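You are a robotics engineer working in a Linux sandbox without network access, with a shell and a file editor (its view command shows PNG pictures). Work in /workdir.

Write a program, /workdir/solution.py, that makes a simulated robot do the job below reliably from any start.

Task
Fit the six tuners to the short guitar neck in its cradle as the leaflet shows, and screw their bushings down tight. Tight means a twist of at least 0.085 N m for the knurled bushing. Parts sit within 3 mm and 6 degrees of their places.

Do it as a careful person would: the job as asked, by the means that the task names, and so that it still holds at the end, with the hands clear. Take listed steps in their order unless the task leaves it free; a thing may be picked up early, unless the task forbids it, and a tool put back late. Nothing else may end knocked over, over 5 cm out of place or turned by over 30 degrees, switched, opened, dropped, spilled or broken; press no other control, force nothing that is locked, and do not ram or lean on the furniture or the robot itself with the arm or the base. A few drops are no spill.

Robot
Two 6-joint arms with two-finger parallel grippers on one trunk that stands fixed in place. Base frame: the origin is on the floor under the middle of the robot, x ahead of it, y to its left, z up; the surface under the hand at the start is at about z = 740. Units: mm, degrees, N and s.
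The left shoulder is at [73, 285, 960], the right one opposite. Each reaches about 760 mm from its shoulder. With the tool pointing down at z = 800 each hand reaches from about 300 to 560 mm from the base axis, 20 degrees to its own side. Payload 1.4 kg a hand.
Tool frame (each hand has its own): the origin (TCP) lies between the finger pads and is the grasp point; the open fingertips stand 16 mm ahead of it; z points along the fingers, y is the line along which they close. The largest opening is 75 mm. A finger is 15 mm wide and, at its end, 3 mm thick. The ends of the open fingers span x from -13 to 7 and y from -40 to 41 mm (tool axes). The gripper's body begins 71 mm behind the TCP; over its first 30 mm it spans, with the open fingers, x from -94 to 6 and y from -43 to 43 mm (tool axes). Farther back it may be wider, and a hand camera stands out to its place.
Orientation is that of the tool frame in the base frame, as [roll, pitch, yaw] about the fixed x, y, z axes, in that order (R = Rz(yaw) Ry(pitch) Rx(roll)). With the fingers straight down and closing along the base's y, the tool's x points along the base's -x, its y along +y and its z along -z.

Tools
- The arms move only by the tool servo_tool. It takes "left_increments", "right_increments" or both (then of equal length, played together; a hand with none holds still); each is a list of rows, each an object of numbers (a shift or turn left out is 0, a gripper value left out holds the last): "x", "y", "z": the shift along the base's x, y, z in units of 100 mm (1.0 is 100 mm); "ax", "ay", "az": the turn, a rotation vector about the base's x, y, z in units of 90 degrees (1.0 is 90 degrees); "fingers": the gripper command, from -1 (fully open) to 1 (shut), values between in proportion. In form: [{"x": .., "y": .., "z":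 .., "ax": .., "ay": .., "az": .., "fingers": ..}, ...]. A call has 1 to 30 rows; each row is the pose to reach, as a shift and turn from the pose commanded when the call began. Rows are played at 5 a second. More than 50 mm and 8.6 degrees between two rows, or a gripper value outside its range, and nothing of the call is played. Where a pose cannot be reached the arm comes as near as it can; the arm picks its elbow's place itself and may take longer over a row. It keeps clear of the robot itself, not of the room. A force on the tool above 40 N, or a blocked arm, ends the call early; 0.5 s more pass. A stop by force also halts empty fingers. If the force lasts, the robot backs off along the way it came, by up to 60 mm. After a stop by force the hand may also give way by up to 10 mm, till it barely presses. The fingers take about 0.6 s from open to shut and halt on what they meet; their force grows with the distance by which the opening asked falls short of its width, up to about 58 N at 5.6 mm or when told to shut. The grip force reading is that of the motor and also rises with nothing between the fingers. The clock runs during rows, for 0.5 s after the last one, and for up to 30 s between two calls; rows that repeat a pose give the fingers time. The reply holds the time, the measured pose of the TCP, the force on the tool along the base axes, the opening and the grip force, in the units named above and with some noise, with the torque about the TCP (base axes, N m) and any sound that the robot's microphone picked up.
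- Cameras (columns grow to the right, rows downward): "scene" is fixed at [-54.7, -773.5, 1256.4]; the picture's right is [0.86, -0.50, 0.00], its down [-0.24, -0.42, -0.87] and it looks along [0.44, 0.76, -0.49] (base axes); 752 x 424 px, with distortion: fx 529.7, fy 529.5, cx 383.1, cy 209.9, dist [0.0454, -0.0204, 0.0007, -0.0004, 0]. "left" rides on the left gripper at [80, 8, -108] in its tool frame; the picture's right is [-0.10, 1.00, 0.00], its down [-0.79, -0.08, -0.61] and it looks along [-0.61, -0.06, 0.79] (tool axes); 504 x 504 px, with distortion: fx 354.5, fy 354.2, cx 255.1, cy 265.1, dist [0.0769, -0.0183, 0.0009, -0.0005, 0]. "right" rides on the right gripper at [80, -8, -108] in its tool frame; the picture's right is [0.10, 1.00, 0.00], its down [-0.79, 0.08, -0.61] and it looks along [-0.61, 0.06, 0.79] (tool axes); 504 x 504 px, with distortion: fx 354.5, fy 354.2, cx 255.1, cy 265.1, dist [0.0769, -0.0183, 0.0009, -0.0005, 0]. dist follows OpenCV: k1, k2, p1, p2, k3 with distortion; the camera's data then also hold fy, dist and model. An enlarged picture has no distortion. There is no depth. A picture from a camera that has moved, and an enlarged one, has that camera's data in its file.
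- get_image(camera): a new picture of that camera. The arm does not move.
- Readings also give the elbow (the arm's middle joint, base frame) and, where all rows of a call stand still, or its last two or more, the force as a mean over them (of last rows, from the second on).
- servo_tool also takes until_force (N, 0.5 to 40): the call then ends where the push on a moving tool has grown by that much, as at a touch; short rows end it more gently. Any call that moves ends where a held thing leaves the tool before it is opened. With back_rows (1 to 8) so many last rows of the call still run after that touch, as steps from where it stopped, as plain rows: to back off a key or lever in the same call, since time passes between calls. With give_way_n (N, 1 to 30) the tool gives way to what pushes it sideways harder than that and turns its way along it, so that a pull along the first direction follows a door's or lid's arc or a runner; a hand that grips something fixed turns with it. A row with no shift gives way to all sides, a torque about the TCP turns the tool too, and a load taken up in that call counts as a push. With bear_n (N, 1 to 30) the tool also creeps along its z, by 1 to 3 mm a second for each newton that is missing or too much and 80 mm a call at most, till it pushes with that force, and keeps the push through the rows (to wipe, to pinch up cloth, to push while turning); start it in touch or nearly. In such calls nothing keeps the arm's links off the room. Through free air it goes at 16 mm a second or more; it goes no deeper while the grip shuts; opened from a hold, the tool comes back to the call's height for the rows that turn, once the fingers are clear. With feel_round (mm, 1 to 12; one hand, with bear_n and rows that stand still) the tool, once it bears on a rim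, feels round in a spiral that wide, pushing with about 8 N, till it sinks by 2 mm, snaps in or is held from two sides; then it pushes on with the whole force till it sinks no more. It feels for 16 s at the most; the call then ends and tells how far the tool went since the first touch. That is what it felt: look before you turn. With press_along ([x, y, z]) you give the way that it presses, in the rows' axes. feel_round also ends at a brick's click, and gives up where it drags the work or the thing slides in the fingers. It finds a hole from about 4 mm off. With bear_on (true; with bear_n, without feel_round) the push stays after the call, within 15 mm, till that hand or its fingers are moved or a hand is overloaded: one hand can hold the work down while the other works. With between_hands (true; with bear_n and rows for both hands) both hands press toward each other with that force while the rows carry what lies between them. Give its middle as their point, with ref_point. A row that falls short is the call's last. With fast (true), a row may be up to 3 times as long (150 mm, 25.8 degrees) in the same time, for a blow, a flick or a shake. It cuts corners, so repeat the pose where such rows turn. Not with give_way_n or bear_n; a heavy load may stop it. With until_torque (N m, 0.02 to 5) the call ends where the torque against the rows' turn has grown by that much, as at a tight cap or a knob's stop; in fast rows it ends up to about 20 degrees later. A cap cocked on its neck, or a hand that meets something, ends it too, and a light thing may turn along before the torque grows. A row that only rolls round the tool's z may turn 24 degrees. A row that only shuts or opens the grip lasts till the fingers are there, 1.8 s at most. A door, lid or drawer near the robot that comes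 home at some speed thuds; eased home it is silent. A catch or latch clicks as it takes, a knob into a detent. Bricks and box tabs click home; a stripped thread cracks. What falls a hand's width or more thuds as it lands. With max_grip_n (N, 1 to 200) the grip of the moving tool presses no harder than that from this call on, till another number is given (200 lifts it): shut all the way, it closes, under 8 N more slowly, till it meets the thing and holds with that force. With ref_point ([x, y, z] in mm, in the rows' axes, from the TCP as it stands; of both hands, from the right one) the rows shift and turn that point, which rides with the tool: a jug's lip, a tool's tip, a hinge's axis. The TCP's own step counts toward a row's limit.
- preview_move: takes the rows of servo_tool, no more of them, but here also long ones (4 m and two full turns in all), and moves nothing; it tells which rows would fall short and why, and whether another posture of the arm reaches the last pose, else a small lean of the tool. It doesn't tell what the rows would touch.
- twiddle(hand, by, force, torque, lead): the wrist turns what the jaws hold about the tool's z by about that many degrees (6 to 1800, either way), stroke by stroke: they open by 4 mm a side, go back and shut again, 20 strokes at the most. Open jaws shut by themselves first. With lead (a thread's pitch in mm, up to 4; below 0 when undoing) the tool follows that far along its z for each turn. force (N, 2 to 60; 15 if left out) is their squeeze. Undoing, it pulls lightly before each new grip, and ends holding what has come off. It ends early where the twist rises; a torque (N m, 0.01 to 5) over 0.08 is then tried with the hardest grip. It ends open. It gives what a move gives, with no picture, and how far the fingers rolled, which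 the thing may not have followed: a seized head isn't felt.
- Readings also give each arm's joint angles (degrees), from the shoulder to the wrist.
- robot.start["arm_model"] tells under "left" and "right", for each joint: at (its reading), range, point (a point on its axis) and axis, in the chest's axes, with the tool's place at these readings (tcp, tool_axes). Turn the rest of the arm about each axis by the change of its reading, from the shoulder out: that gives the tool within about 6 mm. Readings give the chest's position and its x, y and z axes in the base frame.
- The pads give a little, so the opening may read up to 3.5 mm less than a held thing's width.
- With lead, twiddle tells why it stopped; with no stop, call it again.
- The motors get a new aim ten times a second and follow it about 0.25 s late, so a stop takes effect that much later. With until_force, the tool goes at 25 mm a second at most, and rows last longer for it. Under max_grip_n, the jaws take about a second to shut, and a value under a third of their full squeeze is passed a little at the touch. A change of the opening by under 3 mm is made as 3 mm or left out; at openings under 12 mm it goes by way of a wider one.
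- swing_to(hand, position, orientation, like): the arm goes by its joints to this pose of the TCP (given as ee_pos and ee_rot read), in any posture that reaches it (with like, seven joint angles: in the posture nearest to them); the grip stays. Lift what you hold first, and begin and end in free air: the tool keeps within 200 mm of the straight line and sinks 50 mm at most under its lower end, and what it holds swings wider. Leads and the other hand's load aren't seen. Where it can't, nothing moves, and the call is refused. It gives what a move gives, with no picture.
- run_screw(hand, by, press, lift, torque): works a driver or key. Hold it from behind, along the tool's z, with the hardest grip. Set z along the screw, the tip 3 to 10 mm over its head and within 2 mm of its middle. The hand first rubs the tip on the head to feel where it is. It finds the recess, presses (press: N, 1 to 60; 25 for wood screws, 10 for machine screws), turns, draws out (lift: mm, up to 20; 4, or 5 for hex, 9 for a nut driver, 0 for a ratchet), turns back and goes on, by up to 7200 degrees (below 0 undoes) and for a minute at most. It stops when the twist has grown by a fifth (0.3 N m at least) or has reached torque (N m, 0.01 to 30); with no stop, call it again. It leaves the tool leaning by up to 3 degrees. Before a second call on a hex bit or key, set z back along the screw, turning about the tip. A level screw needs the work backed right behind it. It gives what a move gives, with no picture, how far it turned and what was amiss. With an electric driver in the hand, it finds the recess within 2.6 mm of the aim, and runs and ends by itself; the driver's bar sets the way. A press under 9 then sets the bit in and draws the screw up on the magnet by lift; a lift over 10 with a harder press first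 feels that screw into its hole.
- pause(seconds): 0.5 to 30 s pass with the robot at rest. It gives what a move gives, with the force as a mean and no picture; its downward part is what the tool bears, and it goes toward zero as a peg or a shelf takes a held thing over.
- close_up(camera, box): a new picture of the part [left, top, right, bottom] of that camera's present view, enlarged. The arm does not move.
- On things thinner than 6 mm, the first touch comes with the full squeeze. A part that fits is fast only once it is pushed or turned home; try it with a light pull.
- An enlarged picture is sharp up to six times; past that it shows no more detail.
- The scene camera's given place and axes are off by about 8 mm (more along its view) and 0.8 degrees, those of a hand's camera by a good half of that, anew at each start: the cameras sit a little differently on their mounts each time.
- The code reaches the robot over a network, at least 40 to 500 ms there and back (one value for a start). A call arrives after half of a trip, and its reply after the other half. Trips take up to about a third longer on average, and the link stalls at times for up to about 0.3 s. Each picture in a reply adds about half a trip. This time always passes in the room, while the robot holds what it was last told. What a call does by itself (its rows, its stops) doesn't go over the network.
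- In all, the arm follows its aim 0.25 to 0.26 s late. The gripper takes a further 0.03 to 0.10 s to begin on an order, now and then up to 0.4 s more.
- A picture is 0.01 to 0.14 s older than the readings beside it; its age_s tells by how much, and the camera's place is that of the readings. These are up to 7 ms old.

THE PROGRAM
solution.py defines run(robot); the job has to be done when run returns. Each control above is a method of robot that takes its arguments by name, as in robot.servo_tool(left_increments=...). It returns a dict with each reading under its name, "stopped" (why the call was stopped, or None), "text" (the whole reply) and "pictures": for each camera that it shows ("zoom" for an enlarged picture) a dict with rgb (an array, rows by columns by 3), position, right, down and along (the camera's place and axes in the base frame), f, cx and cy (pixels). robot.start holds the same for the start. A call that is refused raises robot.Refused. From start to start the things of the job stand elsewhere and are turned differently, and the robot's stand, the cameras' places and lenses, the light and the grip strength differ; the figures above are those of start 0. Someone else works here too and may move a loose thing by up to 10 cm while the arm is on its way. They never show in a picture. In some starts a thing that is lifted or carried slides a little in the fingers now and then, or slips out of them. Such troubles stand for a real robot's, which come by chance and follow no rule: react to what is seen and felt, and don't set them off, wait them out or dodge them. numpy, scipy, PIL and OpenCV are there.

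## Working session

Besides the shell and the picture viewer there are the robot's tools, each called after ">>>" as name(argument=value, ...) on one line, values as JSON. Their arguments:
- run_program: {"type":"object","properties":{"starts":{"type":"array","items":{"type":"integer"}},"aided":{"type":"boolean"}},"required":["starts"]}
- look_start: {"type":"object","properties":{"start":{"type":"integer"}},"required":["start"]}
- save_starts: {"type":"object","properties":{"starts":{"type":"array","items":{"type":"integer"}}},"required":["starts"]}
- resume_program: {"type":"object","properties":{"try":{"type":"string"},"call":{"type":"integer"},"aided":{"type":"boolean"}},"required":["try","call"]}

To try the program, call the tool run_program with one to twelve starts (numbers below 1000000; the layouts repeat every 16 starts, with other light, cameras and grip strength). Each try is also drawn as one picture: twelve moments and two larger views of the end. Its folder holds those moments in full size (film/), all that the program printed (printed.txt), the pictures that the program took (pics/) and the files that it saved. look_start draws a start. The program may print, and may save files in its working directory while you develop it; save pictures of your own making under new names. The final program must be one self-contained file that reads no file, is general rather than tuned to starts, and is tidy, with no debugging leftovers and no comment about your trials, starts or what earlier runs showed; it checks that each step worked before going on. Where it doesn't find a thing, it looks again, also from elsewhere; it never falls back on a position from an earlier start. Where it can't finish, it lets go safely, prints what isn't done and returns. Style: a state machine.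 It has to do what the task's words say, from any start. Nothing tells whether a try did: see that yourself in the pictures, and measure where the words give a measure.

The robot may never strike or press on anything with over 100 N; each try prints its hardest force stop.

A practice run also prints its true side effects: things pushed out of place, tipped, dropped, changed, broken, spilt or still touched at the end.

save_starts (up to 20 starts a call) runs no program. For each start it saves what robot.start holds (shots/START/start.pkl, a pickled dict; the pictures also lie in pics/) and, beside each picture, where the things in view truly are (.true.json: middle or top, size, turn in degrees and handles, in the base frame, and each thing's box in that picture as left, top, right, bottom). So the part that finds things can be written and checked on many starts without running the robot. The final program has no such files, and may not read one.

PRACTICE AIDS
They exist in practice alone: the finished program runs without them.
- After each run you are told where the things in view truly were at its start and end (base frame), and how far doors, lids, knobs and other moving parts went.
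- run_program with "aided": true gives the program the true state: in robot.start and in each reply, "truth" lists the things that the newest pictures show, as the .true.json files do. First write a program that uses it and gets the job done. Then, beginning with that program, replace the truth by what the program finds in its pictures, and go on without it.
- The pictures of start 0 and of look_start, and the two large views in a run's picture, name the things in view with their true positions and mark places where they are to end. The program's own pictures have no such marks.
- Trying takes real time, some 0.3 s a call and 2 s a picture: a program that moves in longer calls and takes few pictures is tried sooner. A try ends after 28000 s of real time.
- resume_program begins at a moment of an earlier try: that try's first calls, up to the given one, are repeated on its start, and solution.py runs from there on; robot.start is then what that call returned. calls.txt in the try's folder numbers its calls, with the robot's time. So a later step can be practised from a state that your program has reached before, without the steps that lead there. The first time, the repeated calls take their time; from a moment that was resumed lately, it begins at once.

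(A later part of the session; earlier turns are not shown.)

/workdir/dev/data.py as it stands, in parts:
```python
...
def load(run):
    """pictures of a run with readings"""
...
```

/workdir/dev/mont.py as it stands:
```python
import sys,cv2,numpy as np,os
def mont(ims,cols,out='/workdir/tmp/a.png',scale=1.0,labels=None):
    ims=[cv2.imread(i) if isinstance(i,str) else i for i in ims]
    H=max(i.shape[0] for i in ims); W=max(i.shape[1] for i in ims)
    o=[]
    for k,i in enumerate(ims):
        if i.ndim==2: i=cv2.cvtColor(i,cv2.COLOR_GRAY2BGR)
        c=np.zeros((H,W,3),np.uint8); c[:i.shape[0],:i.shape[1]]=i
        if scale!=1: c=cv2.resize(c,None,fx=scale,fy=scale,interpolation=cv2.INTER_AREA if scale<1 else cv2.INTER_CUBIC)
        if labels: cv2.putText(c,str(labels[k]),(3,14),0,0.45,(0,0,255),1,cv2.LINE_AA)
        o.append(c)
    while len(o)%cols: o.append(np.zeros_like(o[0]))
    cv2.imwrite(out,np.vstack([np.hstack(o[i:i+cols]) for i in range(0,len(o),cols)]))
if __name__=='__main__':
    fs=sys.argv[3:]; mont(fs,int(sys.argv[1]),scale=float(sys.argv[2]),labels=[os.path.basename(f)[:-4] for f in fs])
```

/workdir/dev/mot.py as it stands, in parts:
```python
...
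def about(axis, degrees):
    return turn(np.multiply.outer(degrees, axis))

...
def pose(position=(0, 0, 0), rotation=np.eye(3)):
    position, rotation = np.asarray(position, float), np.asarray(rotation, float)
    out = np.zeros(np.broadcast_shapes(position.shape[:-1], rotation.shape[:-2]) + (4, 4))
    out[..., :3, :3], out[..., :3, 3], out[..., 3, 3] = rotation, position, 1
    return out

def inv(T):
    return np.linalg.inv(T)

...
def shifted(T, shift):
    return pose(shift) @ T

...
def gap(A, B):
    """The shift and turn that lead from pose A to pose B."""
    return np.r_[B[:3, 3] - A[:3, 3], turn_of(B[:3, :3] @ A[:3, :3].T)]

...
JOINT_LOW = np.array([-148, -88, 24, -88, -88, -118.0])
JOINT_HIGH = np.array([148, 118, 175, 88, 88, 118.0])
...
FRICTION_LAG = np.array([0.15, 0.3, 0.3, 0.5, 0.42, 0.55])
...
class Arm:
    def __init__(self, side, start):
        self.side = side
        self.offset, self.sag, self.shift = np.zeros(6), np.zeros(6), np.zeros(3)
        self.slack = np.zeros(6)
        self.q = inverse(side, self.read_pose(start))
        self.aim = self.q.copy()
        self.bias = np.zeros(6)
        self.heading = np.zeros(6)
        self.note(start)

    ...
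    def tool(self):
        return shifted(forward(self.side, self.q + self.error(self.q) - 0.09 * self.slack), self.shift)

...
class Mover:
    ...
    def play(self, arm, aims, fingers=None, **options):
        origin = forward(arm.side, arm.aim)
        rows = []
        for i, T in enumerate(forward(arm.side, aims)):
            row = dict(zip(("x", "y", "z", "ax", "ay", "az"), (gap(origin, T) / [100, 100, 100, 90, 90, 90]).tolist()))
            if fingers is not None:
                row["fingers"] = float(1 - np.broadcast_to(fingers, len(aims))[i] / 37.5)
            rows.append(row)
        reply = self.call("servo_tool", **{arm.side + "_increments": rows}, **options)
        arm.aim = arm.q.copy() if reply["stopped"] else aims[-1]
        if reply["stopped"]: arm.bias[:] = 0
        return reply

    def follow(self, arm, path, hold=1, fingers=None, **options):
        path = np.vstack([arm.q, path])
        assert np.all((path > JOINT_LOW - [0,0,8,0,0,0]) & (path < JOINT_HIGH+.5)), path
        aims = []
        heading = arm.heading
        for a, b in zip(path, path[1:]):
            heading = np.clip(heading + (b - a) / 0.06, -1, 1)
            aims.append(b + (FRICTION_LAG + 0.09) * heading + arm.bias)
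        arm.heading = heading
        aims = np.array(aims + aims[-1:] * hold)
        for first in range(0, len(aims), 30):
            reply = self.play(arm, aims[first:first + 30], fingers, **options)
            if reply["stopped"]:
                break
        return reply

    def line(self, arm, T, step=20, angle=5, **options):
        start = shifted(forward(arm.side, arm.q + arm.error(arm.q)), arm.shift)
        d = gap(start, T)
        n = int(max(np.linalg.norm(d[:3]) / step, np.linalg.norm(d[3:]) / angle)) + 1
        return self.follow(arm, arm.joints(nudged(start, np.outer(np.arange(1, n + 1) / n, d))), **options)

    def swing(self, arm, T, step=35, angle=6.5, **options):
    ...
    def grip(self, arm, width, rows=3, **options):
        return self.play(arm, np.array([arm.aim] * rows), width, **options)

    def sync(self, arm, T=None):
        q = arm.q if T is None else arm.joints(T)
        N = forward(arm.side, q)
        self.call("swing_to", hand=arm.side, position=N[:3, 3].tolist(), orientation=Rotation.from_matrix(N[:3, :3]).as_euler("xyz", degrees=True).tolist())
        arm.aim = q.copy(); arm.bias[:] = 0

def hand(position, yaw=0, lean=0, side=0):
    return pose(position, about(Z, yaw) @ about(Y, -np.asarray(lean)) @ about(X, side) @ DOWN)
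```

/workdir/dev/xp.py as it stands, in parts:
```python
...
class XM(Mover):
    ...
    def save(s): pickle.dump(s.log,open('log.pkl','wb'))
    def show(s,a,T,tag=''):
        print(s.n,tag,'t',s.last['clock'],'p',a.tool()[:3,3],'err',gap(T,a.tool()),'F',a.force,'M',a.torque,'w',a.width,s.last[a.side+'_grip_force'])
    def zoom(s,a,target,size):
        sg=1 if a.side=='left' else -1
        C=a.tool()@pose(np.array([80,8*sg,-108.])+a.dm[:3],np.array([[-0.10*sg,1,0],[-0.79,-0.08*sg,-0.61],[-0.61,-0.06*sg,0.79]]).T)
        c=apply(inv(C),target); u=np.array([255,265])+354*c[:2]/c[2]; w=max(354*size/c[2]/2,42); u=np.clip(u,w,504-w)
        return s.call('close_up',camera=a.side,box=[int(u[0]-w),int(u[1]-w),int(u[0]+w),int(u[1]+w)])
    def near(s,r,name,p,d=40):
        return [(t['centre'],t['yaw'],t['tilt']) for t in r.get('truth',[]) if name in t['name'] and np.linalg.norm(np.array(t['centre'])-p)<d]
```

View /workdir/tmp/a.png

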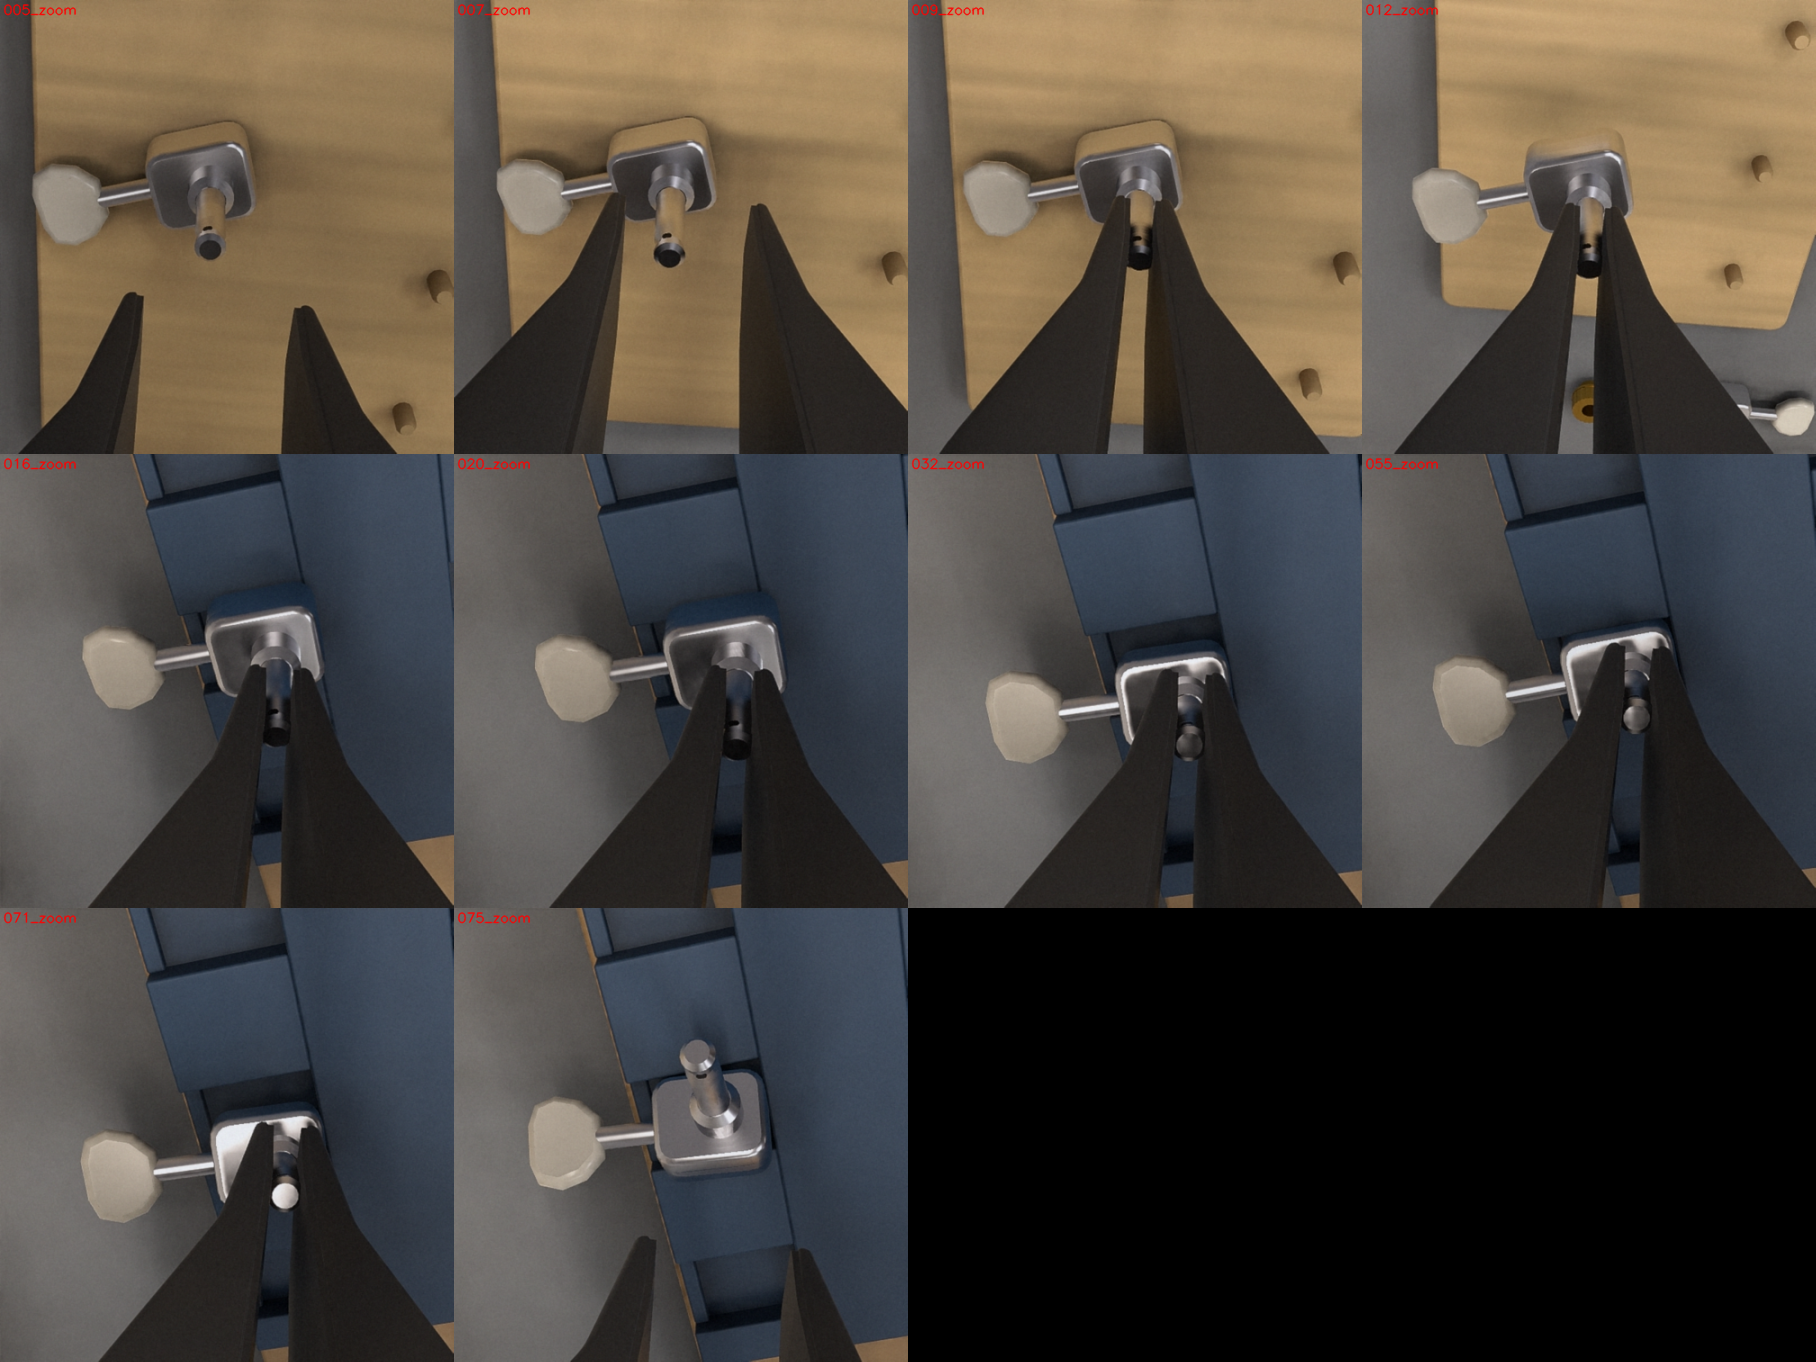

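```bash
cd /workdir; cat runs/010_start0/calls.txt | head -8 | cut -c1-300; python3 -c "
import sys; sys.path.insert(0,'dev')
from xp import *
L=pickle.load(open('runs/010_start0/log.pkl','rb'))
print(L[2]['r']['text'][:1500]); print(L[2]['kw'])
for a,b in zip(L,L[1:]):
    if b['name']=='servo_tool' and b['n']<30 and 'right_increments' in b['kw']:
        nx=L[b['n']+1]['aim']['right']
        print(b['n'],'dq',b['q']['right']-a['q']['right'],'aim-q',nx-b['q']['right'])
"
```

```text
1 2.9 s servo_tool
2 3.7 s swing_to
3 5.6 s servo_tool
4 5.7 s close_up
5 7.3 s servo_tool
6 7.4 s close_up
7 9.8 s servo_tool
8 9.9 s close_up
clock: 3.7
left_ee_pos: [330.3, 330.5, 974.4]
left_ee_rot: [178.4, 5.1, -178.6]
left_wrist_force: [4.2, -0.3, 2.4]
left_wrist_torque: [0.04, 0.04, 0.04]
left_gripper_width: 75.0
left_grip_force: 0.1
left_joint angles: [-5.1, 4.7, 0.0, 100.3, 69.8, 91.3, -3.6]
left_elbow: [102.0, 304.1, 1222.8]
right_ee_pos: [342.0, -261.7, 963.2]
right_ee_rot: [179.6, 0.4, -179.6]
right_wrist_force: [0.4, 0.3, 1.1]
right_wrist_torque: [0.02, 0.02, -0.02]
right_gripper_width: 75.0
right_grip_force: 0.1
right_joint angles: [6.6, 11.9, 0.0, 95.2, 72.5, 89.6, 6.1]
right_elbow: [134.0, -291.0, 1217.8]
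chest position: [0.0, 0.2, 960.2]
chest axes: [[1.0, 0.0, 0.0], [0.0, 1.0, 0.0], [0.0, 0.0, 1.0]]
{'hand': 'right', 'position': [341.99999999999983, -261.69999999999993, 963.2000000000002], 'orientation': [179.6, 0.3999999999999751, -179.6]}
3 dq [ -7.11  15.2    9.5  -27.18   0.98  -7.61] aim-q [ 0.17  0.21  0.42 -0.95  0.4  -0.31]
5 dq [ 0.63  4.45  3.45 -7.99 -0.06  0.73] aim-q [ 0.02  0.41  0.25 -0.91 -0.46  0.24]
7 dq [-0.15 -0.03  0.19 -0.36 -0.21 -0.05] aim-q [ 0.17  0.44  0.06 -0.56 -0.25  0.28]
9 dq [ 0.   -6.05 -4.44  9.99  0.15 -0.6 ] aim-q [-0.12  0.07 -0.58  0.62  0.52 -0.4 ]
11 dq [ 41.03   1.19  -2.33   1.84   0.27 -31.75] aim-q [ 0.01  0.26 -0.42  0.52  0.26 -0.55]
12 dq [-0.67  2.84  3.28 -5.66 -0.53  0.03] aim-q [ 0.2   0.45  0.05 -1.02 -0.23  0.36]
14 dq [ 0.37 -0.69 -0.89  0.56  0.29 -0.01] aim-q [ 0.3  -0.07 -0.19  0.39  0.51  0.71]
15 dq [ 0.1   0.28  1.59 -1.12  0.14  0.18] aim-q [ 0.2   1.09 -0.48 -0.85  0.35  0.52]
16 dq [ 0.03  1.24 -0.5   0.15  0.45 -0.29] aim-q [ 0.02  1.01  0.33 -2.96 -1.1  -0.43]
18 dq [ 0.   -1.42 -0.65  0.46 -0.81  0.15] aim-q [ 0.28 -0.05 -0.83  0.98 -0.29  0.78]
19 dq [ 0.3   1.09  0.3  -0.7   0.23  0.28] aim-q [-0.01  0.3  -0.08 -0.69  0.5   0.5 ]
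20 dq [-0.66  0.95  0.41 -0.22  0.61 -0.38] aim-q [ 0.16  0.5   0.56 -2.42 -0.21 -0.39]
21 dq [ 0.36 -1.96 -0.71  0.53 -0.58 -0.19] aim-q [ 0.05 -0.38 -0.44  1.23 -0.55 -0.32]
22 dq [-0.49  1.28  0.51 -0.76 -0.27  0.29] aim-q [ 0.06 -0.21  0.35 -0.38 -0.28  0.55]
23 dq [ 0.42  0.43  0.31 -0.43  0.8  -0.  ] aim-q [ 0.12  0.51  0.84 -1.91 -0.07 -0.41]
24 dq [ 0.2  -1.54 -1.62  1.8  -0.63  0.34] aim-q [ 0.27 -0.18 -0.22  0.83 -0.46  0.56]
25 dq [ 0.03  1.12  0.48 -0.42 -0.19  0.  ] aim-q [ 0.24  0.13  0.6  -1.12  0.17 -0.27]
26 dq [ 0.25  0.54  1.08 -1.    1.22 -0.48] aim-q [-0.01  0.74  0.32 -2.07 -0.47 -0.24]
28 dq [-0.8  -2.25 -0.62  1.05 -1.08 -0.14] aim-q [-0.16 -0.08 -0.39  0.91 -0.41 -0.57]
29 dq [ 0.26  0.96  0.87 -0.69 -0.09  0.03] aim-q [-0.12  0.4   0.04 -0.76  0.48  0.1 ]
```

```bash
cd /workdir; python3 - <<'EOF'
s=open('dev/mot.py').read()
a=s.index('    def follow('); b=s.index('    def line(')
s=s[:a]+'''    def follow(self, arm, path, hold=1, fingers=None, free=True, **options):
        path = np.vstack([arm.q, path])
        assert np.all((path > JOINT_LOW - [0,0,8,0,0,0]) & (path < JOINT_HIGH+.5)), path
        heading, aims = np.zeros(6), []
        for a, b in zip(path, path[1:]):
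            heading = np.clip(heading + (b - a) / 0.4, -1, 1)
            aims.append(b + (arm.lag + 0.09) * heading)
        aims = np.array(aims + aims[-1:] * hold)
        for first in range(0, len(aims), 30):
            reply = self.play(arm, aims[first:first + 30], fingers, **options)
            if reply["stopped"]:
                return reply
        if free:
            surprise = arm.aim - arm.q - arm.lag * heading
            arm.lag = arm.lag + 0.1 * surprise * heading
            arm.aim = arm.aim - 0.3 * surprise
        return reply

'''+s[b:]
s=s.replace("        self.bias = np.zeros(6)\n        self.heading = np.zeros(6)\n","        self.lag = FRICTION_LAG.copy()\n").replace('        if reply["stopped"]: arm.bias[:] = 0\n','').replace('; arm.bias[:] = 0','')
open('dev/mot.py','w').write(s)
EOF
cat > solution.py <<'EOF'
import sys,os,time
sys.path.insert(0,'/workdir/dev')
from xp import *
def run(robot):
    m=XM(robot); a=m.R
    m.swing(m.L,hand([330,330,980]))
    c=np.array([332,-445,760.]); yaw=-9; d=about(Z,yaw)@Y; post=c-15*d; post[2]=740
    W=pose(post,about(Z,yaw))
    T=hand(post+2*d+[0,0,6.5+16],yaw+90)
    m.swing(a,shifted(T,[0,0,120]),fingers=30)
    for z in(60,90,45,15): m.line(a,shifted(T,[0,0,z])); m.show(a,shifted(T,[0,0,z]),'above')
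    m.zoom(a,post+[0,0,25],90)
    m.line(a,T,hold=2); m.show(a,T,'at'); m.zoom(a,post+[0,0,15],90)
    m.grip(a,0,4,max_grip_n=40); m.show(a,T,'grip'); r=m.zoom(a,post+[0,0,15],90); print(m.near(r,'tuner',c))
    held=inv(T)@W; e=inv(a.tool())@T; held[0,3]+=e[0,3]; held[2,3]+=e[2,3]; print(held)
    m.line(a,shifted(T,[0,0,80]))
    P=pose([317+24,-107,764],about(Z,-90)); G=P@inv(held)
    m.swing(a,shifted(G,[0,0,60])); m.line(a,shifted(G,[0,0,25]));m.line(a,shifted(G,[0,0,10]),hold=2); m.show(a,shifted(G,[0,0,10]),'over'); r=m.zoom(a,P[:3,3]+[8,0,15],90); print(m.near(r,'tuner',P[:3,3]))
    rng=np.random.default_rng(0)
    for i in range(30):
        dx,dy=rng.uniform(-2,2,2)*(i>0)
        m.line(a,shifted(G,[dx,dy,16]),hold=0); m.line(a,shifted(G,[dx,dy,8.5]),hold=0); e0=gap(G,a.tool())[:3]
        m.line(a,shifted(G,[dx,dy,2.5]),step=2.5,hold=2,free=False); print(np.array([dx,dy]),'from',e0,'to',gap(G,a.tool()),a.force)
        if i%10==0: r=m.zoom(a,P[:3,3]+[8,0,15],90); print(m.near(r,'tuner',P[:3,3]),m.near(r,'cradle',[317,120,765]))
    print(a.lag)
    m.line(a,shifted(G,[0,0,16]))
    m.save()
EOF
```

```text
(no output)
```

>>> run_program(starts=[0], aided=true)

```text
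start 0: the program ran to its end; ended at 128 s after 110 calls; force stops 0; side effects: tn tuner0 is still touched; picture: runs/011_start0/film.png
truly, at the start (base frame, mm): short guitar neck middle [472.0, 124.0, 753.0], turned -88.0 degrees; sealed tuner middle [332.0, -445.0, 760.0], turned -9.0 degrees; sealed tuner middle [625.0, -275.0, 760.0], turned -54.0 degrees; sealed tuner middle [337.0, -310.0, 769.0], turned 180.0 degrees; sealed tuner middle [397.0, -320.0, 769.0], turned -163.0 degrees; sealed tuner middle [207.0, -170.0, 760.0], turned -8.0 degrees; sealed tuner middle [526.0, -226.0, 760.0], turned -2.0 degrees; knurled bushing middle [215.0, -1.0, 746.0], turned -2.0 degrees; knurled bushing middle [347.0, -204.0, 746.0], turned 155.0 degrees; knurled bushing middle [331.0, -257.0, 755.0], turned -41.0 degrees; knurled bushing middle [396.0, -188.0, 746.0], turned -160.0 degrees; knurled bushing middle [525.0, -289.0, 746.0], turned -42.0 degrees; tuner board middle [357.0, -285.0, 749.0], turned -90.0 degrees; neck cradle middle [317.0, 120.0, 765.0], turned -90.0 degrees; red patch lead middle [439.0, -567.0, 743.0]; tuner leaflet middle [663.0, -21.0, 873.0], turned -93.0 degrees
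truly, at the end (base frame, mm): short guitar neck middle [472.0, 124.0, 753.0], turned -88.0 degrees; sealed tuner middle [354.0, -105.0, 801.0], turned -90.0 degrees; sealed tuner middle [625.0, -275.0, 760.0], turned -54.0 degrees; sealed tuner middle [337.0, -310.0, 769.0], turned 180.0 degrees; sealed tuner middle [397.0, -320.0, 769.0], turned -163.0 degrees; sealed tuner middle [207.0, -170.0, 760.0], turned -8.0 degrees; sealed tuner middle [526.0, -226.0, 760.0], turned -2.0 degrees; knurled bushing middle [215.0, -1.0, 746.0], turned -2.0 degrees; knurled bushing middle [347.0, -204.0, 746.0], turned 155.0 degrees; knurled bushing middle [331.0, -257.0, 755.0], turned -41.0 degrees; knurled bushing middle [396.0, -188.0, 746.0], turned -160.0 degrees; knurled bushing middle [525.0, -289.0, 746.0], turned -42.0 degrees; tuner board middle [357.0, -285.0, 749.0], turned -90.0 degrees; neck cradle middle [317.0, 120.0, 765.0], turned -90.0 degrees; tuner leaflet middle [663.0, -21.0, 873.0], turned -93.0 degrees; carton middle [317.0, 610.0, 750.0], turned 0.0 degrees
to [ 1.26 -2.28  6.9  -0.11  0.15 -0.02] [ 1.39  0.57 18.69]
[ 0.92 -1.3 ] from [ 0.09 -2.83  8.43] to [-0.67 -2.68  6.66 -0.12  0.15 -0.04] [ 2.77  0.14 20.23]
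[1.45 0.17] from [-1.14 -1.88  8.06] to [-1.3  -1.29  6.4  -0.48  0.65  0.05] [-2.24 -2.7  15.17]
[-0.8  -0.31] from [1.17 0.83 8.37] to [ 1.24  0.78  5.1   0.4  -0.48 -0.05] [ 3.62  0.49 14.07]
[-1.89 -1.5 ] from [-2.89 -2.1   8.19] to [-3.23 -1.75  6.35 -0.    0.39 -0.08] [ 1.83  0.44 19.42]
[([351.0, -107.0, 791.0], -90.0, 10)] [([317.0, 120.0, 765.0], -90.0, 0)]
[0.68 0.59] from [-1.   -0.48  8.12] to [-1.37  0.58  4.76  0.09  0.55 -0.02] [ 1.84 -0.46 11.72]
[ 0.46 -0.47] from [-0.07 -0.34  8.09] to [ 0.29 -0.02  4.76  0.03  0.21 -0.08] [-1.1  -1.39 10.43]
[1.99 1.92] from [0.62 2.16 8.67] to [ 0.25  1.91  5.17 -0.09  0.35  0.22] [-1.37 -2.01 10.08]
[0.74 0.6 ] from [1.41 1.86 7.76] to [ 2.29  1.93  4.79  0.18 -0.14  0.02] [-0.57 -1.35  9.5 ]
[ 0.75 -0.44] from [2.48 0.12 7.53] to [ 3.5   1.04  1.99  0.46 -0.54 -0.18] [-0.13 -0.06  3.39]
[-1.46  0.89] from [0.19 0.65 7.11] to [ 0.58  1.82  5.05  0.22 -0.37 -0.04] [ 1.2  -0.57 10.57]
[ 0.1  -0.76] from [-1.    0.01  8.4 ] to [ 0.73  1.13  5.07  0.5  -0.08 -0.01] [1.51 0.34 9.41]
[-0.06  1.56] from [0.73 1.04 8.61] to [ 0.93  1.91  5.07  0.32 -0.41 -0.07] [ 3.34  0.66 11.31]
[ 1.74 -0.57] from [ 1.85 -1.01  9.41] to [ 3.33  0.86  2.02  0.4  -0.51  0.07] [0.4  0.03 2.52]
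[ 0.29 -0.71] from [-1.16 -2.11  8.56] to [-1.38 -1.59  6.46 -0.2   0.71  0.05] [-2.71 -2.73 12.95]
[([354.0, -107.0, 790.0], -90.0, 12)] [([317.0, 120.0, 765.0], -90.0, 0)]
[ 0.38 -0.65] from [ 1.4  -0.18  8.1 ] to [ 3.74  0.88  2.01  0.46 -0.67 -0.  ] [-1.77 -1.71  2.17]
[-0.43  1.56] from [-0.66  1.35  7.44] to [-0.52  1.3   4.98 -0.08  0.12 -0.06] [-3.27 -2.71  6.88]
[-1.09  0.49] from [-0.71  1.12 10.99] to [-0.04  1.55  4.94  0.3  -0.38 -0.1 ] [ 2.86  0.96 11.  ]
[-1.66  1.33] from [-1.18  1.72  8.3 ] to [-2.    1.86  5.19 -0.02  0.29  0.06] [ 3.11  0.43 13.23]
[ 1.15 -1.04] from [0.41 0.17 9.35] to [ 1.73  0.56  4.5   0.3   0.01 -0.1 ] [-1.44 -1.2  10.75]
[ 1.51 -1.77] from [ 0.9 -1.3  8.6] to [ 0.45 -1.29  7.06  0.31  0.21 -0.18] [ 0.68  0.23 14.58]
[-0.66 -1.4 ] from [-1.68 -2.23  8.41] to [-2.18 -1.75  6.89 -0.01  0.45  0.03] [ 1.43  0.16 16.36]
[-0.2   1.19] from [0.65 1.57 8.47] to [-0.21  0.74  4.66  0.01 -0.05 -0.09] [-0.52 -0.9   8.79]
[-1.08 -1.79] from [-2.3  -2.35  8.39] to [-2.7  -2.17  6.84 -0.08  0.3   0.09] [ 2.63  1.12 18.  ]
[0.1  0.35 0.27 1.06 0.52 0.7 ]
```

```bash
cd /workdir; cat runs/011_start0/printed.txt | cut -c1-220; python3 dev/mont.py 4 0.9 $(ls runs/011_start0/pics/*zoom.png)
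```

```text
3 above t 8.0 p [ 327.14 -456.57  822.68] err [-2.82  1.27  0.18  0.02  0.2   0.28] F [-0.4 -0.1  2.3] M [-0.02  0.05  0.05] w 30.6 0.1
4 above t 9.3 p [ 331.16 -458.73  853.96] err [ 1.2  -0.89  1.46 -0.16 -0.28 -0.1 ] F [-0.4 -0.2 -2.4] M [ 0.01 -0.02  0.04] w 30.6 0.1
5 above t 10.7 p [ 327.88 -456.98  804.93] err [-2.09  0.86 -2.57 -0.01  0.13  0.02] F [ 0.5 -0.6  1.8] M [ 0.01  0.02 -0.04] w 30.6 0.1
6 above t 12.0 p [ 328.92 -457.64  776.91] err [-1.05  0.2  -0.59  0.1   0.35 -0.02] F [-0.4  0.5  2.2] M [0.03 0.02 0.01] w 30.6 0.1
8 at t 13.5 p [ 331.42 -458.95  763.04] err [ 1.46 -1.11  0.54  0.08  0.27 -0.06] F [-0.23  0.2   1.84] M [ 0.05  0.03 -0.01] w 30.6 0.0
10 grip t 15.6 p [ 330.66 -458.49  761.93] err [ 0.69 -0.65 -0.57 -0.05  0.08 -0.02] F [ 1.22 -0.01  4.07] M [ 0.08  0.04 -0.03] w 16.8 36.3
[([333.0, -445.0, 760.0], -8.0, 0)]
[[ 0.   -1.    0.    1.47]
 [-1.   -0.    0.    0.  ]
 [ 0.    0.   -1.   21.94]
 [ 0.    0.    0.    1.  ]]
15 over t 23.8 p [ 340.73 -107.68  795.89] err [-1.73 -0.68 -0.04 -0.19  0.26 -0.06] F [-0.29 -0.93  2.03] M [-0.03  0.05 -0.04] w 16.8 36.8
[([351.0, -106.0, 792.0], -89.0, 0)]
[ 0. -0.] from [-0.11  0.28  9.34] to [-0.73 -0.28  7.13 -0.16  0.32  0.04] [ 3.03  0.41 21.04]
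[([353.0, -106.0, 791.0], -89.0, 3)] [([317.0, 120.0, 765.0], -90.0, 0)]
[-1.84 -1.93] from [-2.24 -2.19  9.21] to [-2.89 -2.33  7.62 -0.16  0.28  0.  ] [-0.54 -0.2  16.8 ]
[1.25 1.65] from [1.47 1.87 9.1 ] to [ 1.03  1.51  7.07 -0.1   0.09 -0.04] [ 3.4  -0.48 15.93]
[0.43 0.92] from [-0.73  0.48  8.21] to [-1.06  0.17  6.11 -0.3   0.59 -0.04] [-0.56 -1.35 14.4 ]
[0.17 1.74] from [0.19 1.23 8.75] to [-0.64  1.03  6.4  -0.22  0.19  0.11] [-1.7  -2.27 14.25]
[ 1.26 -1.99] from [ 0.94 -1.9  10.09] to [ 1.33 -1.18  7.17 -0.03  0.01  0.11] [-1.1  -0.7  17.14]
[ 1.43 -1.87] from [ 1.79 -2.14  9.42] to [ 1.26 -2.28  6.9  -0.11  0.15 -0.02] [ 1.39  0.57 18.69]
[ 0.92 -1.3 ] from [ 0.09 -2.83  8.43] to [-0.67 -2.68  6.66 -0.12  0.15 -0.04] [ 2.77  0.14 20.23]
[1.45 0.17] from [-1.14 -1.88  8.06] to [-1.3  -1.29  6.4  -0.48  0.65  0.05] [-2.24 -2.7  15.17]
[-0.8  -0.31] from [1.17 0.83 8.37] to [ 1.24  0.78  5.1   0.4  -0.48 -0.05] [ 3.62  0.49 14.07]
[-1.89 -1.5 ] from [-2.89 -2.1   8.19] to [-3.23 -1.75  6.35 -0.    0.39 -0.08] [ 1.83  0.44 19.42]
[([351.0, -107.0, 791.0], -90.0, 10)] [([317.0, 120.0, 765.0], -90.0, 0)]
[0.68 0.59] from [-1.   -0.48  8.12] to [-1.37  0.58  4.76  0.09  0.55 -0.02] [ 1.84 -0.46 11.72]
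[ 0.46 -0.47] from [-0.07 -0.34  8.09] to [ 0.29 -0.02  4.76  0.03  0.21 -0.08] [-1.1  -1.39 10.43]
[1.99 1.92] from [0.62 2.16 8.67] to [ 0.25  1.91  5.17 -0.09  0.35  0.22] [-1.37 -2.01 10.08]
[0.74 0.6 ] from [1.41 1.86 7.76] to [ 2.29  1.93  4.79  0.18 -0.14  0.02] [-0.57 -1.35  9.5 ]
[ 0.75 -0.44] from [2.48 0.12 7.53] to [ 3.5   1.04  1.99  0.46 -0.54 -0.18] [-0.13 -0.06  3.39]
[-1.46  0.89] from [0.19 0.65 7.11] to [ 0.58  1.82  5.05  0.22 -0.37 -0.04] [ 1.2  -0.57 10.57]
[ 0.1  -0.76] from [-1.    0.01  8.4 ] to [ 0.73  1.13  5.07  0.5  -0.08 -0.01] [1.51 0.34 9.41]
[-0.06  1.56] from [0.73 1.04 8.61] to [ 0.93  1.91  5.07  0.32 -0.41 -0.07] [ 3.34  0.66 11.31]
[ 1.74 -0.57] from [ 1.85 -1.01  9.41] to [ 3.33  0.86  2.02  0.4  -0.51  0.07] [0.4  0.03 2.52]
[ 0.29 -0.71] from [-1.16 -2.11  8.56] to [-1.38 -1.59  6.46 -0.2   0.71  0.05] [-2.71 -2.73 12.95]
[([354.0, -107.0, 790.0], -90.0, 12)] [([317.0, 120.0, 765.0], -90.0, 0)]
[ 0.38 -0.65] from [ 1.4  -0.18  8.1 ] to [ 3.74  0.88  2.01  0.46 -0.67 -0.  ] [-1.77 -1.71  2.17]
[-0.43  1.56] from [-0.66  1.35  7.44] to [-0.52  1.3   4.98 -0.08  0.12 -0.06] [-3.27 -2.71  6.88]
[-1.09  0.49] from [-0.71  1.12 10.99] to [-0.04  1.55  4.94  0.3  -0.38 -0.1 ] [ 2.86  0.96 11.  ]
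[-1.66  1.33] from [-1.18  1.72  8.3 ] to [-2.    1.86  5.19 -0.02  0.29  0.06] [ 3.11  0.43 13.23]
[ 1.15 -1.04] from [0.41 0.17 9.35] to [ 1.73  0.56  4.5   0.3   0.01 -0.1 ] [-1.44 -1.2  10.75]
[ 1.51 -1.77] from [ 0.9 -1.3  8.6] to [ 0.45 -1.29  7.06  0.31  0.21 -0.18] [ 0.68  0.23 14.58]
[-0.66 -1.4 ] from [-1.68 -2.23  8.41] to [-2.18 -1.75  6.89 -0.01  0.45  0.03] [ 1.43  0.16 16.36]
[-0.2   1.19] from [0.65 1.57 8.47] to [-0.21  0.74  4.66  0.01 -0.05 -0.09] [-0.52 -0.9   8.79]
[-1.08 -1.79] from [-2.3  -2.35  8.39] to [-2.7  -2.17  6.84 -0.08  0.3   0.09] [ 2.63  1.12 18.  ]
[0.1  0.35 0.27 1.06 0.52 0.7 ]
```

View /workdir/tmp/a.png

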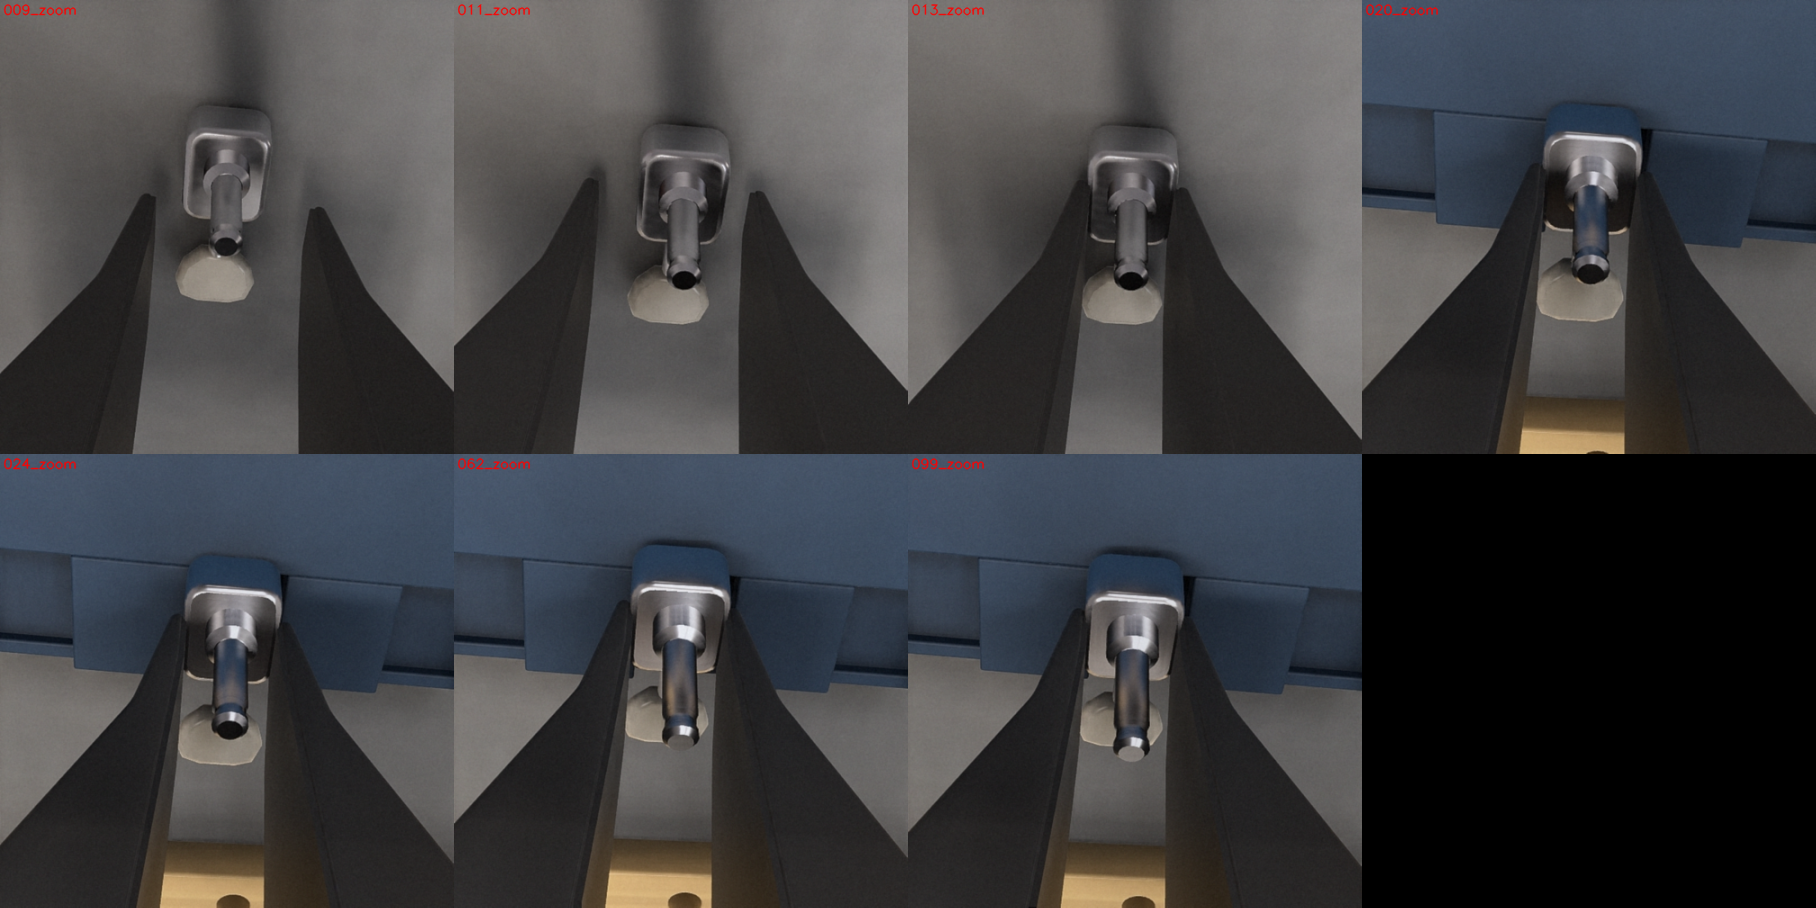

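```bash
cd /workdir; cat > solution.py <<'EOF'
import sys,os,time
sys.path.insert(0,'/workdir/dev')
from xp import *
def run(robot):
    m=XM(robot); a=m.R; a.lag=np.array([0.1,0.35,0.27,1.0,0.5,0.7])
    m.grip(a,0,2,max_grip_n=200)
    P=pose([317+24,-107,764],about(Z,-90)); G=hand([342.47+3.2,-107+0.9,785.94+0.8])
    for z in(30,15,30,15): m.line(a,shifted(G,[0,0,z]))
    rng=np.random.default_rng(0)
    def tr():
        r=m.zoom(a,P[:3,3]+[8,0,15],90); print(m.near(r,'tuner',P[:3,3]),m.near(r,'cradle',[317,120,765]))
    for i in range(20):
        dx,dy=rng.uniform(-2,2,2)*(i>0)*[i%2,1-i%2]
        m.line(a,shifted(G,[dx,dy,16]),hold=0); m.line(a,shifted(G,[dx,dy,8.5]),hold=0); e0=gap(G,a.tool())[:3]
        m.line(a,shifted(G,[dx,dy,-1]),step=.8,hold=0,free=False,until_force=3); print(np.array([dx,dy]),'from',e0,'to',gap(G,a.tool()),a.force,m.last['clock'])
        if i%10==0: tr()
    tr()
    for dx,dy in[(0,2),(0,-2),(2,2),(-2,0),(-2,-2),(2,-2)]:
        m.line(a,shifted(G,[dx,dy,16]),hold=0); m.line(a,shifted(G,[dx,dy,7.5]),hold=0); e0=gap(G,a.tool())[:3]; t=m.last['clock']
        m.play(a,np.array([a.aim]*3),bear_n=6,feel_round=4); a.aim=a.q.copy(); print('feel',np.array([dx,dy]),'from',e0,'to',gap(G,a.tool()),a.force,m.last['clock']-t); tr()
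    m.line(a,shifted(G,[0,0,16]))
    m.save()
EOF
```

```text
(no output)
```

>>> resume_program(try="011_start0", call=15, aided=true)

```text
start 0: the program ran to its end; ended at 203 s after 93 calls; force stops 0; side effects: tn tuner0 is still touched; picture: runs/012_start0/film.png
truly, at the start (base frame, mm): short guitar neck middle [472.0, 124.0, 753.0], turned -88.0 degrees; sealed tuner middle [332.0, -445.0, 760.0], turned -9.0 degrees; sealed tuner middle [625.0, -275.0, 760.0], turned -54.0 degrees; sealed tuner middle [337.0, -310.0, 769.0], turned 180.0 degrees; sealed tuner middle [397.0, -320.0, 769.0], turned -163.0 degrees; sealed tuner middle [207.0, -170.0, 760.0], turned -8.0 degrees; sealed tuner middle [526.0, -226.0, 760.0], turned -2.0 degrees; knurled bushing middle [215.0, -1.0, 746.0], turned -2.0 degrees; knurled bushing middle [347.0, -204.0, 746.0], turned 155.0 degrees; knurled bushing middle [331.0, -257.0, 755.0], turned -41.0 degrees; knurled bushing middle [396.0, -188.0, 746.0], turned -160.0 degrees; knurled bushing middle [525.0, -289.0, 746.0], turned -42.0 degrees; tuner board middle [357.0, -285.0, 749.0], turned -90.0 degrees; neck cradle middle [317.0, 120.0, 765.0], turned -90.0 degrees; red patch lead middle [439.0, -567.0, 743.0]; tuner leaflet middle [663.0, -21.0, 873.0], turned -93.0 degrees
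truly, at the end (base frame, mm): short guitar neck middle [472.0, 124.0, 753.0], turned -88.0 degrees; sealed tuner middle [352.0, -105.0, 798.0], turned -90.0 degrees; sealed tuner middle [625.0, -275.0, 760.0], turned -54.0 degrees; sealed tuner middle [337.0, -310.0, 769.0], turned 180.0 degrees; sealed tuner middle [397.0, -320.0, 769.0], turned -163.0 degrees; sealed tuner middle [207.0, -170.0, 760.0], turned -8.0 degrees; sealed tuner middle [526.0, -226.0, 760.0], turned -2.0 degrees; knurled bushing middle [215.0, -1.0, 746.0], turned -2.0 degrees; knurled bushing middle [347.0, -204.0, 746.0], turned 155.0 degrees; knurled bushing middle [331.0, -257.0, 755.0], turned -41.0 degrees; knurled bushing middle [396.0, -188.0, 746.0], turned -160.0 degrees; knurled bushing middle [525.0, -289.0, 746.0], turned -42.0 degrees; tuner board middle [357.0, -285.0, 749.0], turned -90.0 degrees; neck cradle middle [317.0, 120.0, 765.0], turned -90.0 degrees; tuner leaflet middle [663.0, -21.0, 873.0], turned -93.0 degrees; carton middle [317.0, 610.0, 750.0], turned 0.0 degrees
s far along as the tool got | 
[ 0.75 -0.  ] from [1.84 1.67 8.48] to [ 1.5   2.19  8.74  0.58 -0.45 -0.03] [-0.1  0.3  2.2] 81.1
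   58 servo_tool stopped stopped in row 4 (right hand): the force on the tool changed by as much as was asked; the commanded pose now lies on the row's line, as far along as the tool got | 
[-0.    0.89] from [-2.28 -1.27  8.41] to [-2.59 -1.38  8.49 -0.24  0.35 -0.04] [ 1.4 -0.4  2.3] 84.3
   61 servo_tool stopped stopped in row 3 (right hand): the force on the tool changed by as much as was asked; the commanded pose now lies on the row's line, as far along as the tool got | 
[ 0.1 -0. ] from [-2.32 -1.09  8.51] to [-2.65 -0.99  8.54 -0.29  0.47 -0.02] [1.4 1.  2. ] 87.3
   64 servo_tool stopped stopped in row 3 (right hand): the force on the tool changed by as much as was asked; the commanded pose now lies on the row's line, as far along as the tool got | 
[-0.    1.56] from [-2.04 -0.77  8.5 ] to [-2.51 -1.17  8.42 -0.19  0.34 -0.05] [2.3 1.2 1.3] 90.4
   67 servo_tool stopped stopped in row 5 (right hand): the force on the tool changed by as much as was asked; the commanded pose now lies on the row's line, as far along as the tool got | 
[ 1.74 -0.  ] from [ 2.22 -0.22  7.2 ] to [ 3.09  0.53  5.24  0.39 -0.86  0.33] [2.4 2.1 1.5] 93.8
[([359.0, -104.0, 789.0], -89.0, 1)] [([317.0, 120.0, 765.0], -90.0, 0)]
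feel [0 2] from [1.96 1.49 8.98] to [ 0.73  0.71  6.75  3.16 -0.51  0.42] [-0.16 -0.48  7.85] 17.299999999999997
[([358.0, -103.0, 792.0], -89.0, 4)] [([317.0, 120.0, 765.0], -90.0, 0)]
feel [ 0 -2] from [ -1.35 -10.     7.8 ] to [ -2.04 -11.1    7.38  -0.86  -0.94  -0.63] [0.27 0.08 7.95] 16.80000000000001
[([355.0, -116.0, 793.0], -91.0, 1)] [([317.0, 120.0, 765.0], -90.0, 0)]
feel [2 2] from [-2.12 -0.64  7.89] to [ 5.36 -0.88  3.49  0.32  0.88 -0.56] [-0.37 -0.46  7.78] 16.899999999999977
[([363.0, -106.0, 788.0], -90.0, 1)] [([317.0, 120.0, 765.0], -90.0, 0)]
feel [-2  0] from [-2.07 -1.4   8.  ] to [ 8.14 -3.21  3.93  1.99  0.57  0.15] [-0.65 -0.67  7.8 ] 16.900000000000006
[([364.0, -105.0, 789.0], -89.0, 2)] [([317.0, 120.0, 765.0], -90.0, 0)]
feel [-2 -2] from [ 1.08 -5.36  7.68] to [-6.96 -6.07  7.99 -0.64 -1.54  0.31] [ 0.35 -0.3   8.02] 10.800000000000011
[([349.0, -110.0, 793.0], -89.0, 1)] [([317.0, 120.0, 765.0], -90.0, 0)]
feel [ 2 -2] from [3.18 0.22 5.48] to [ 3.73  0.    3.12  0.26 -1.81 -0.06] [-0.26 -0.81  7.94] 17.30000000000001
[([361.0, -105.0, 789.0], -90.0, 2)] [([317.0, 120.0, 765.0], -90.0, 0)]
```

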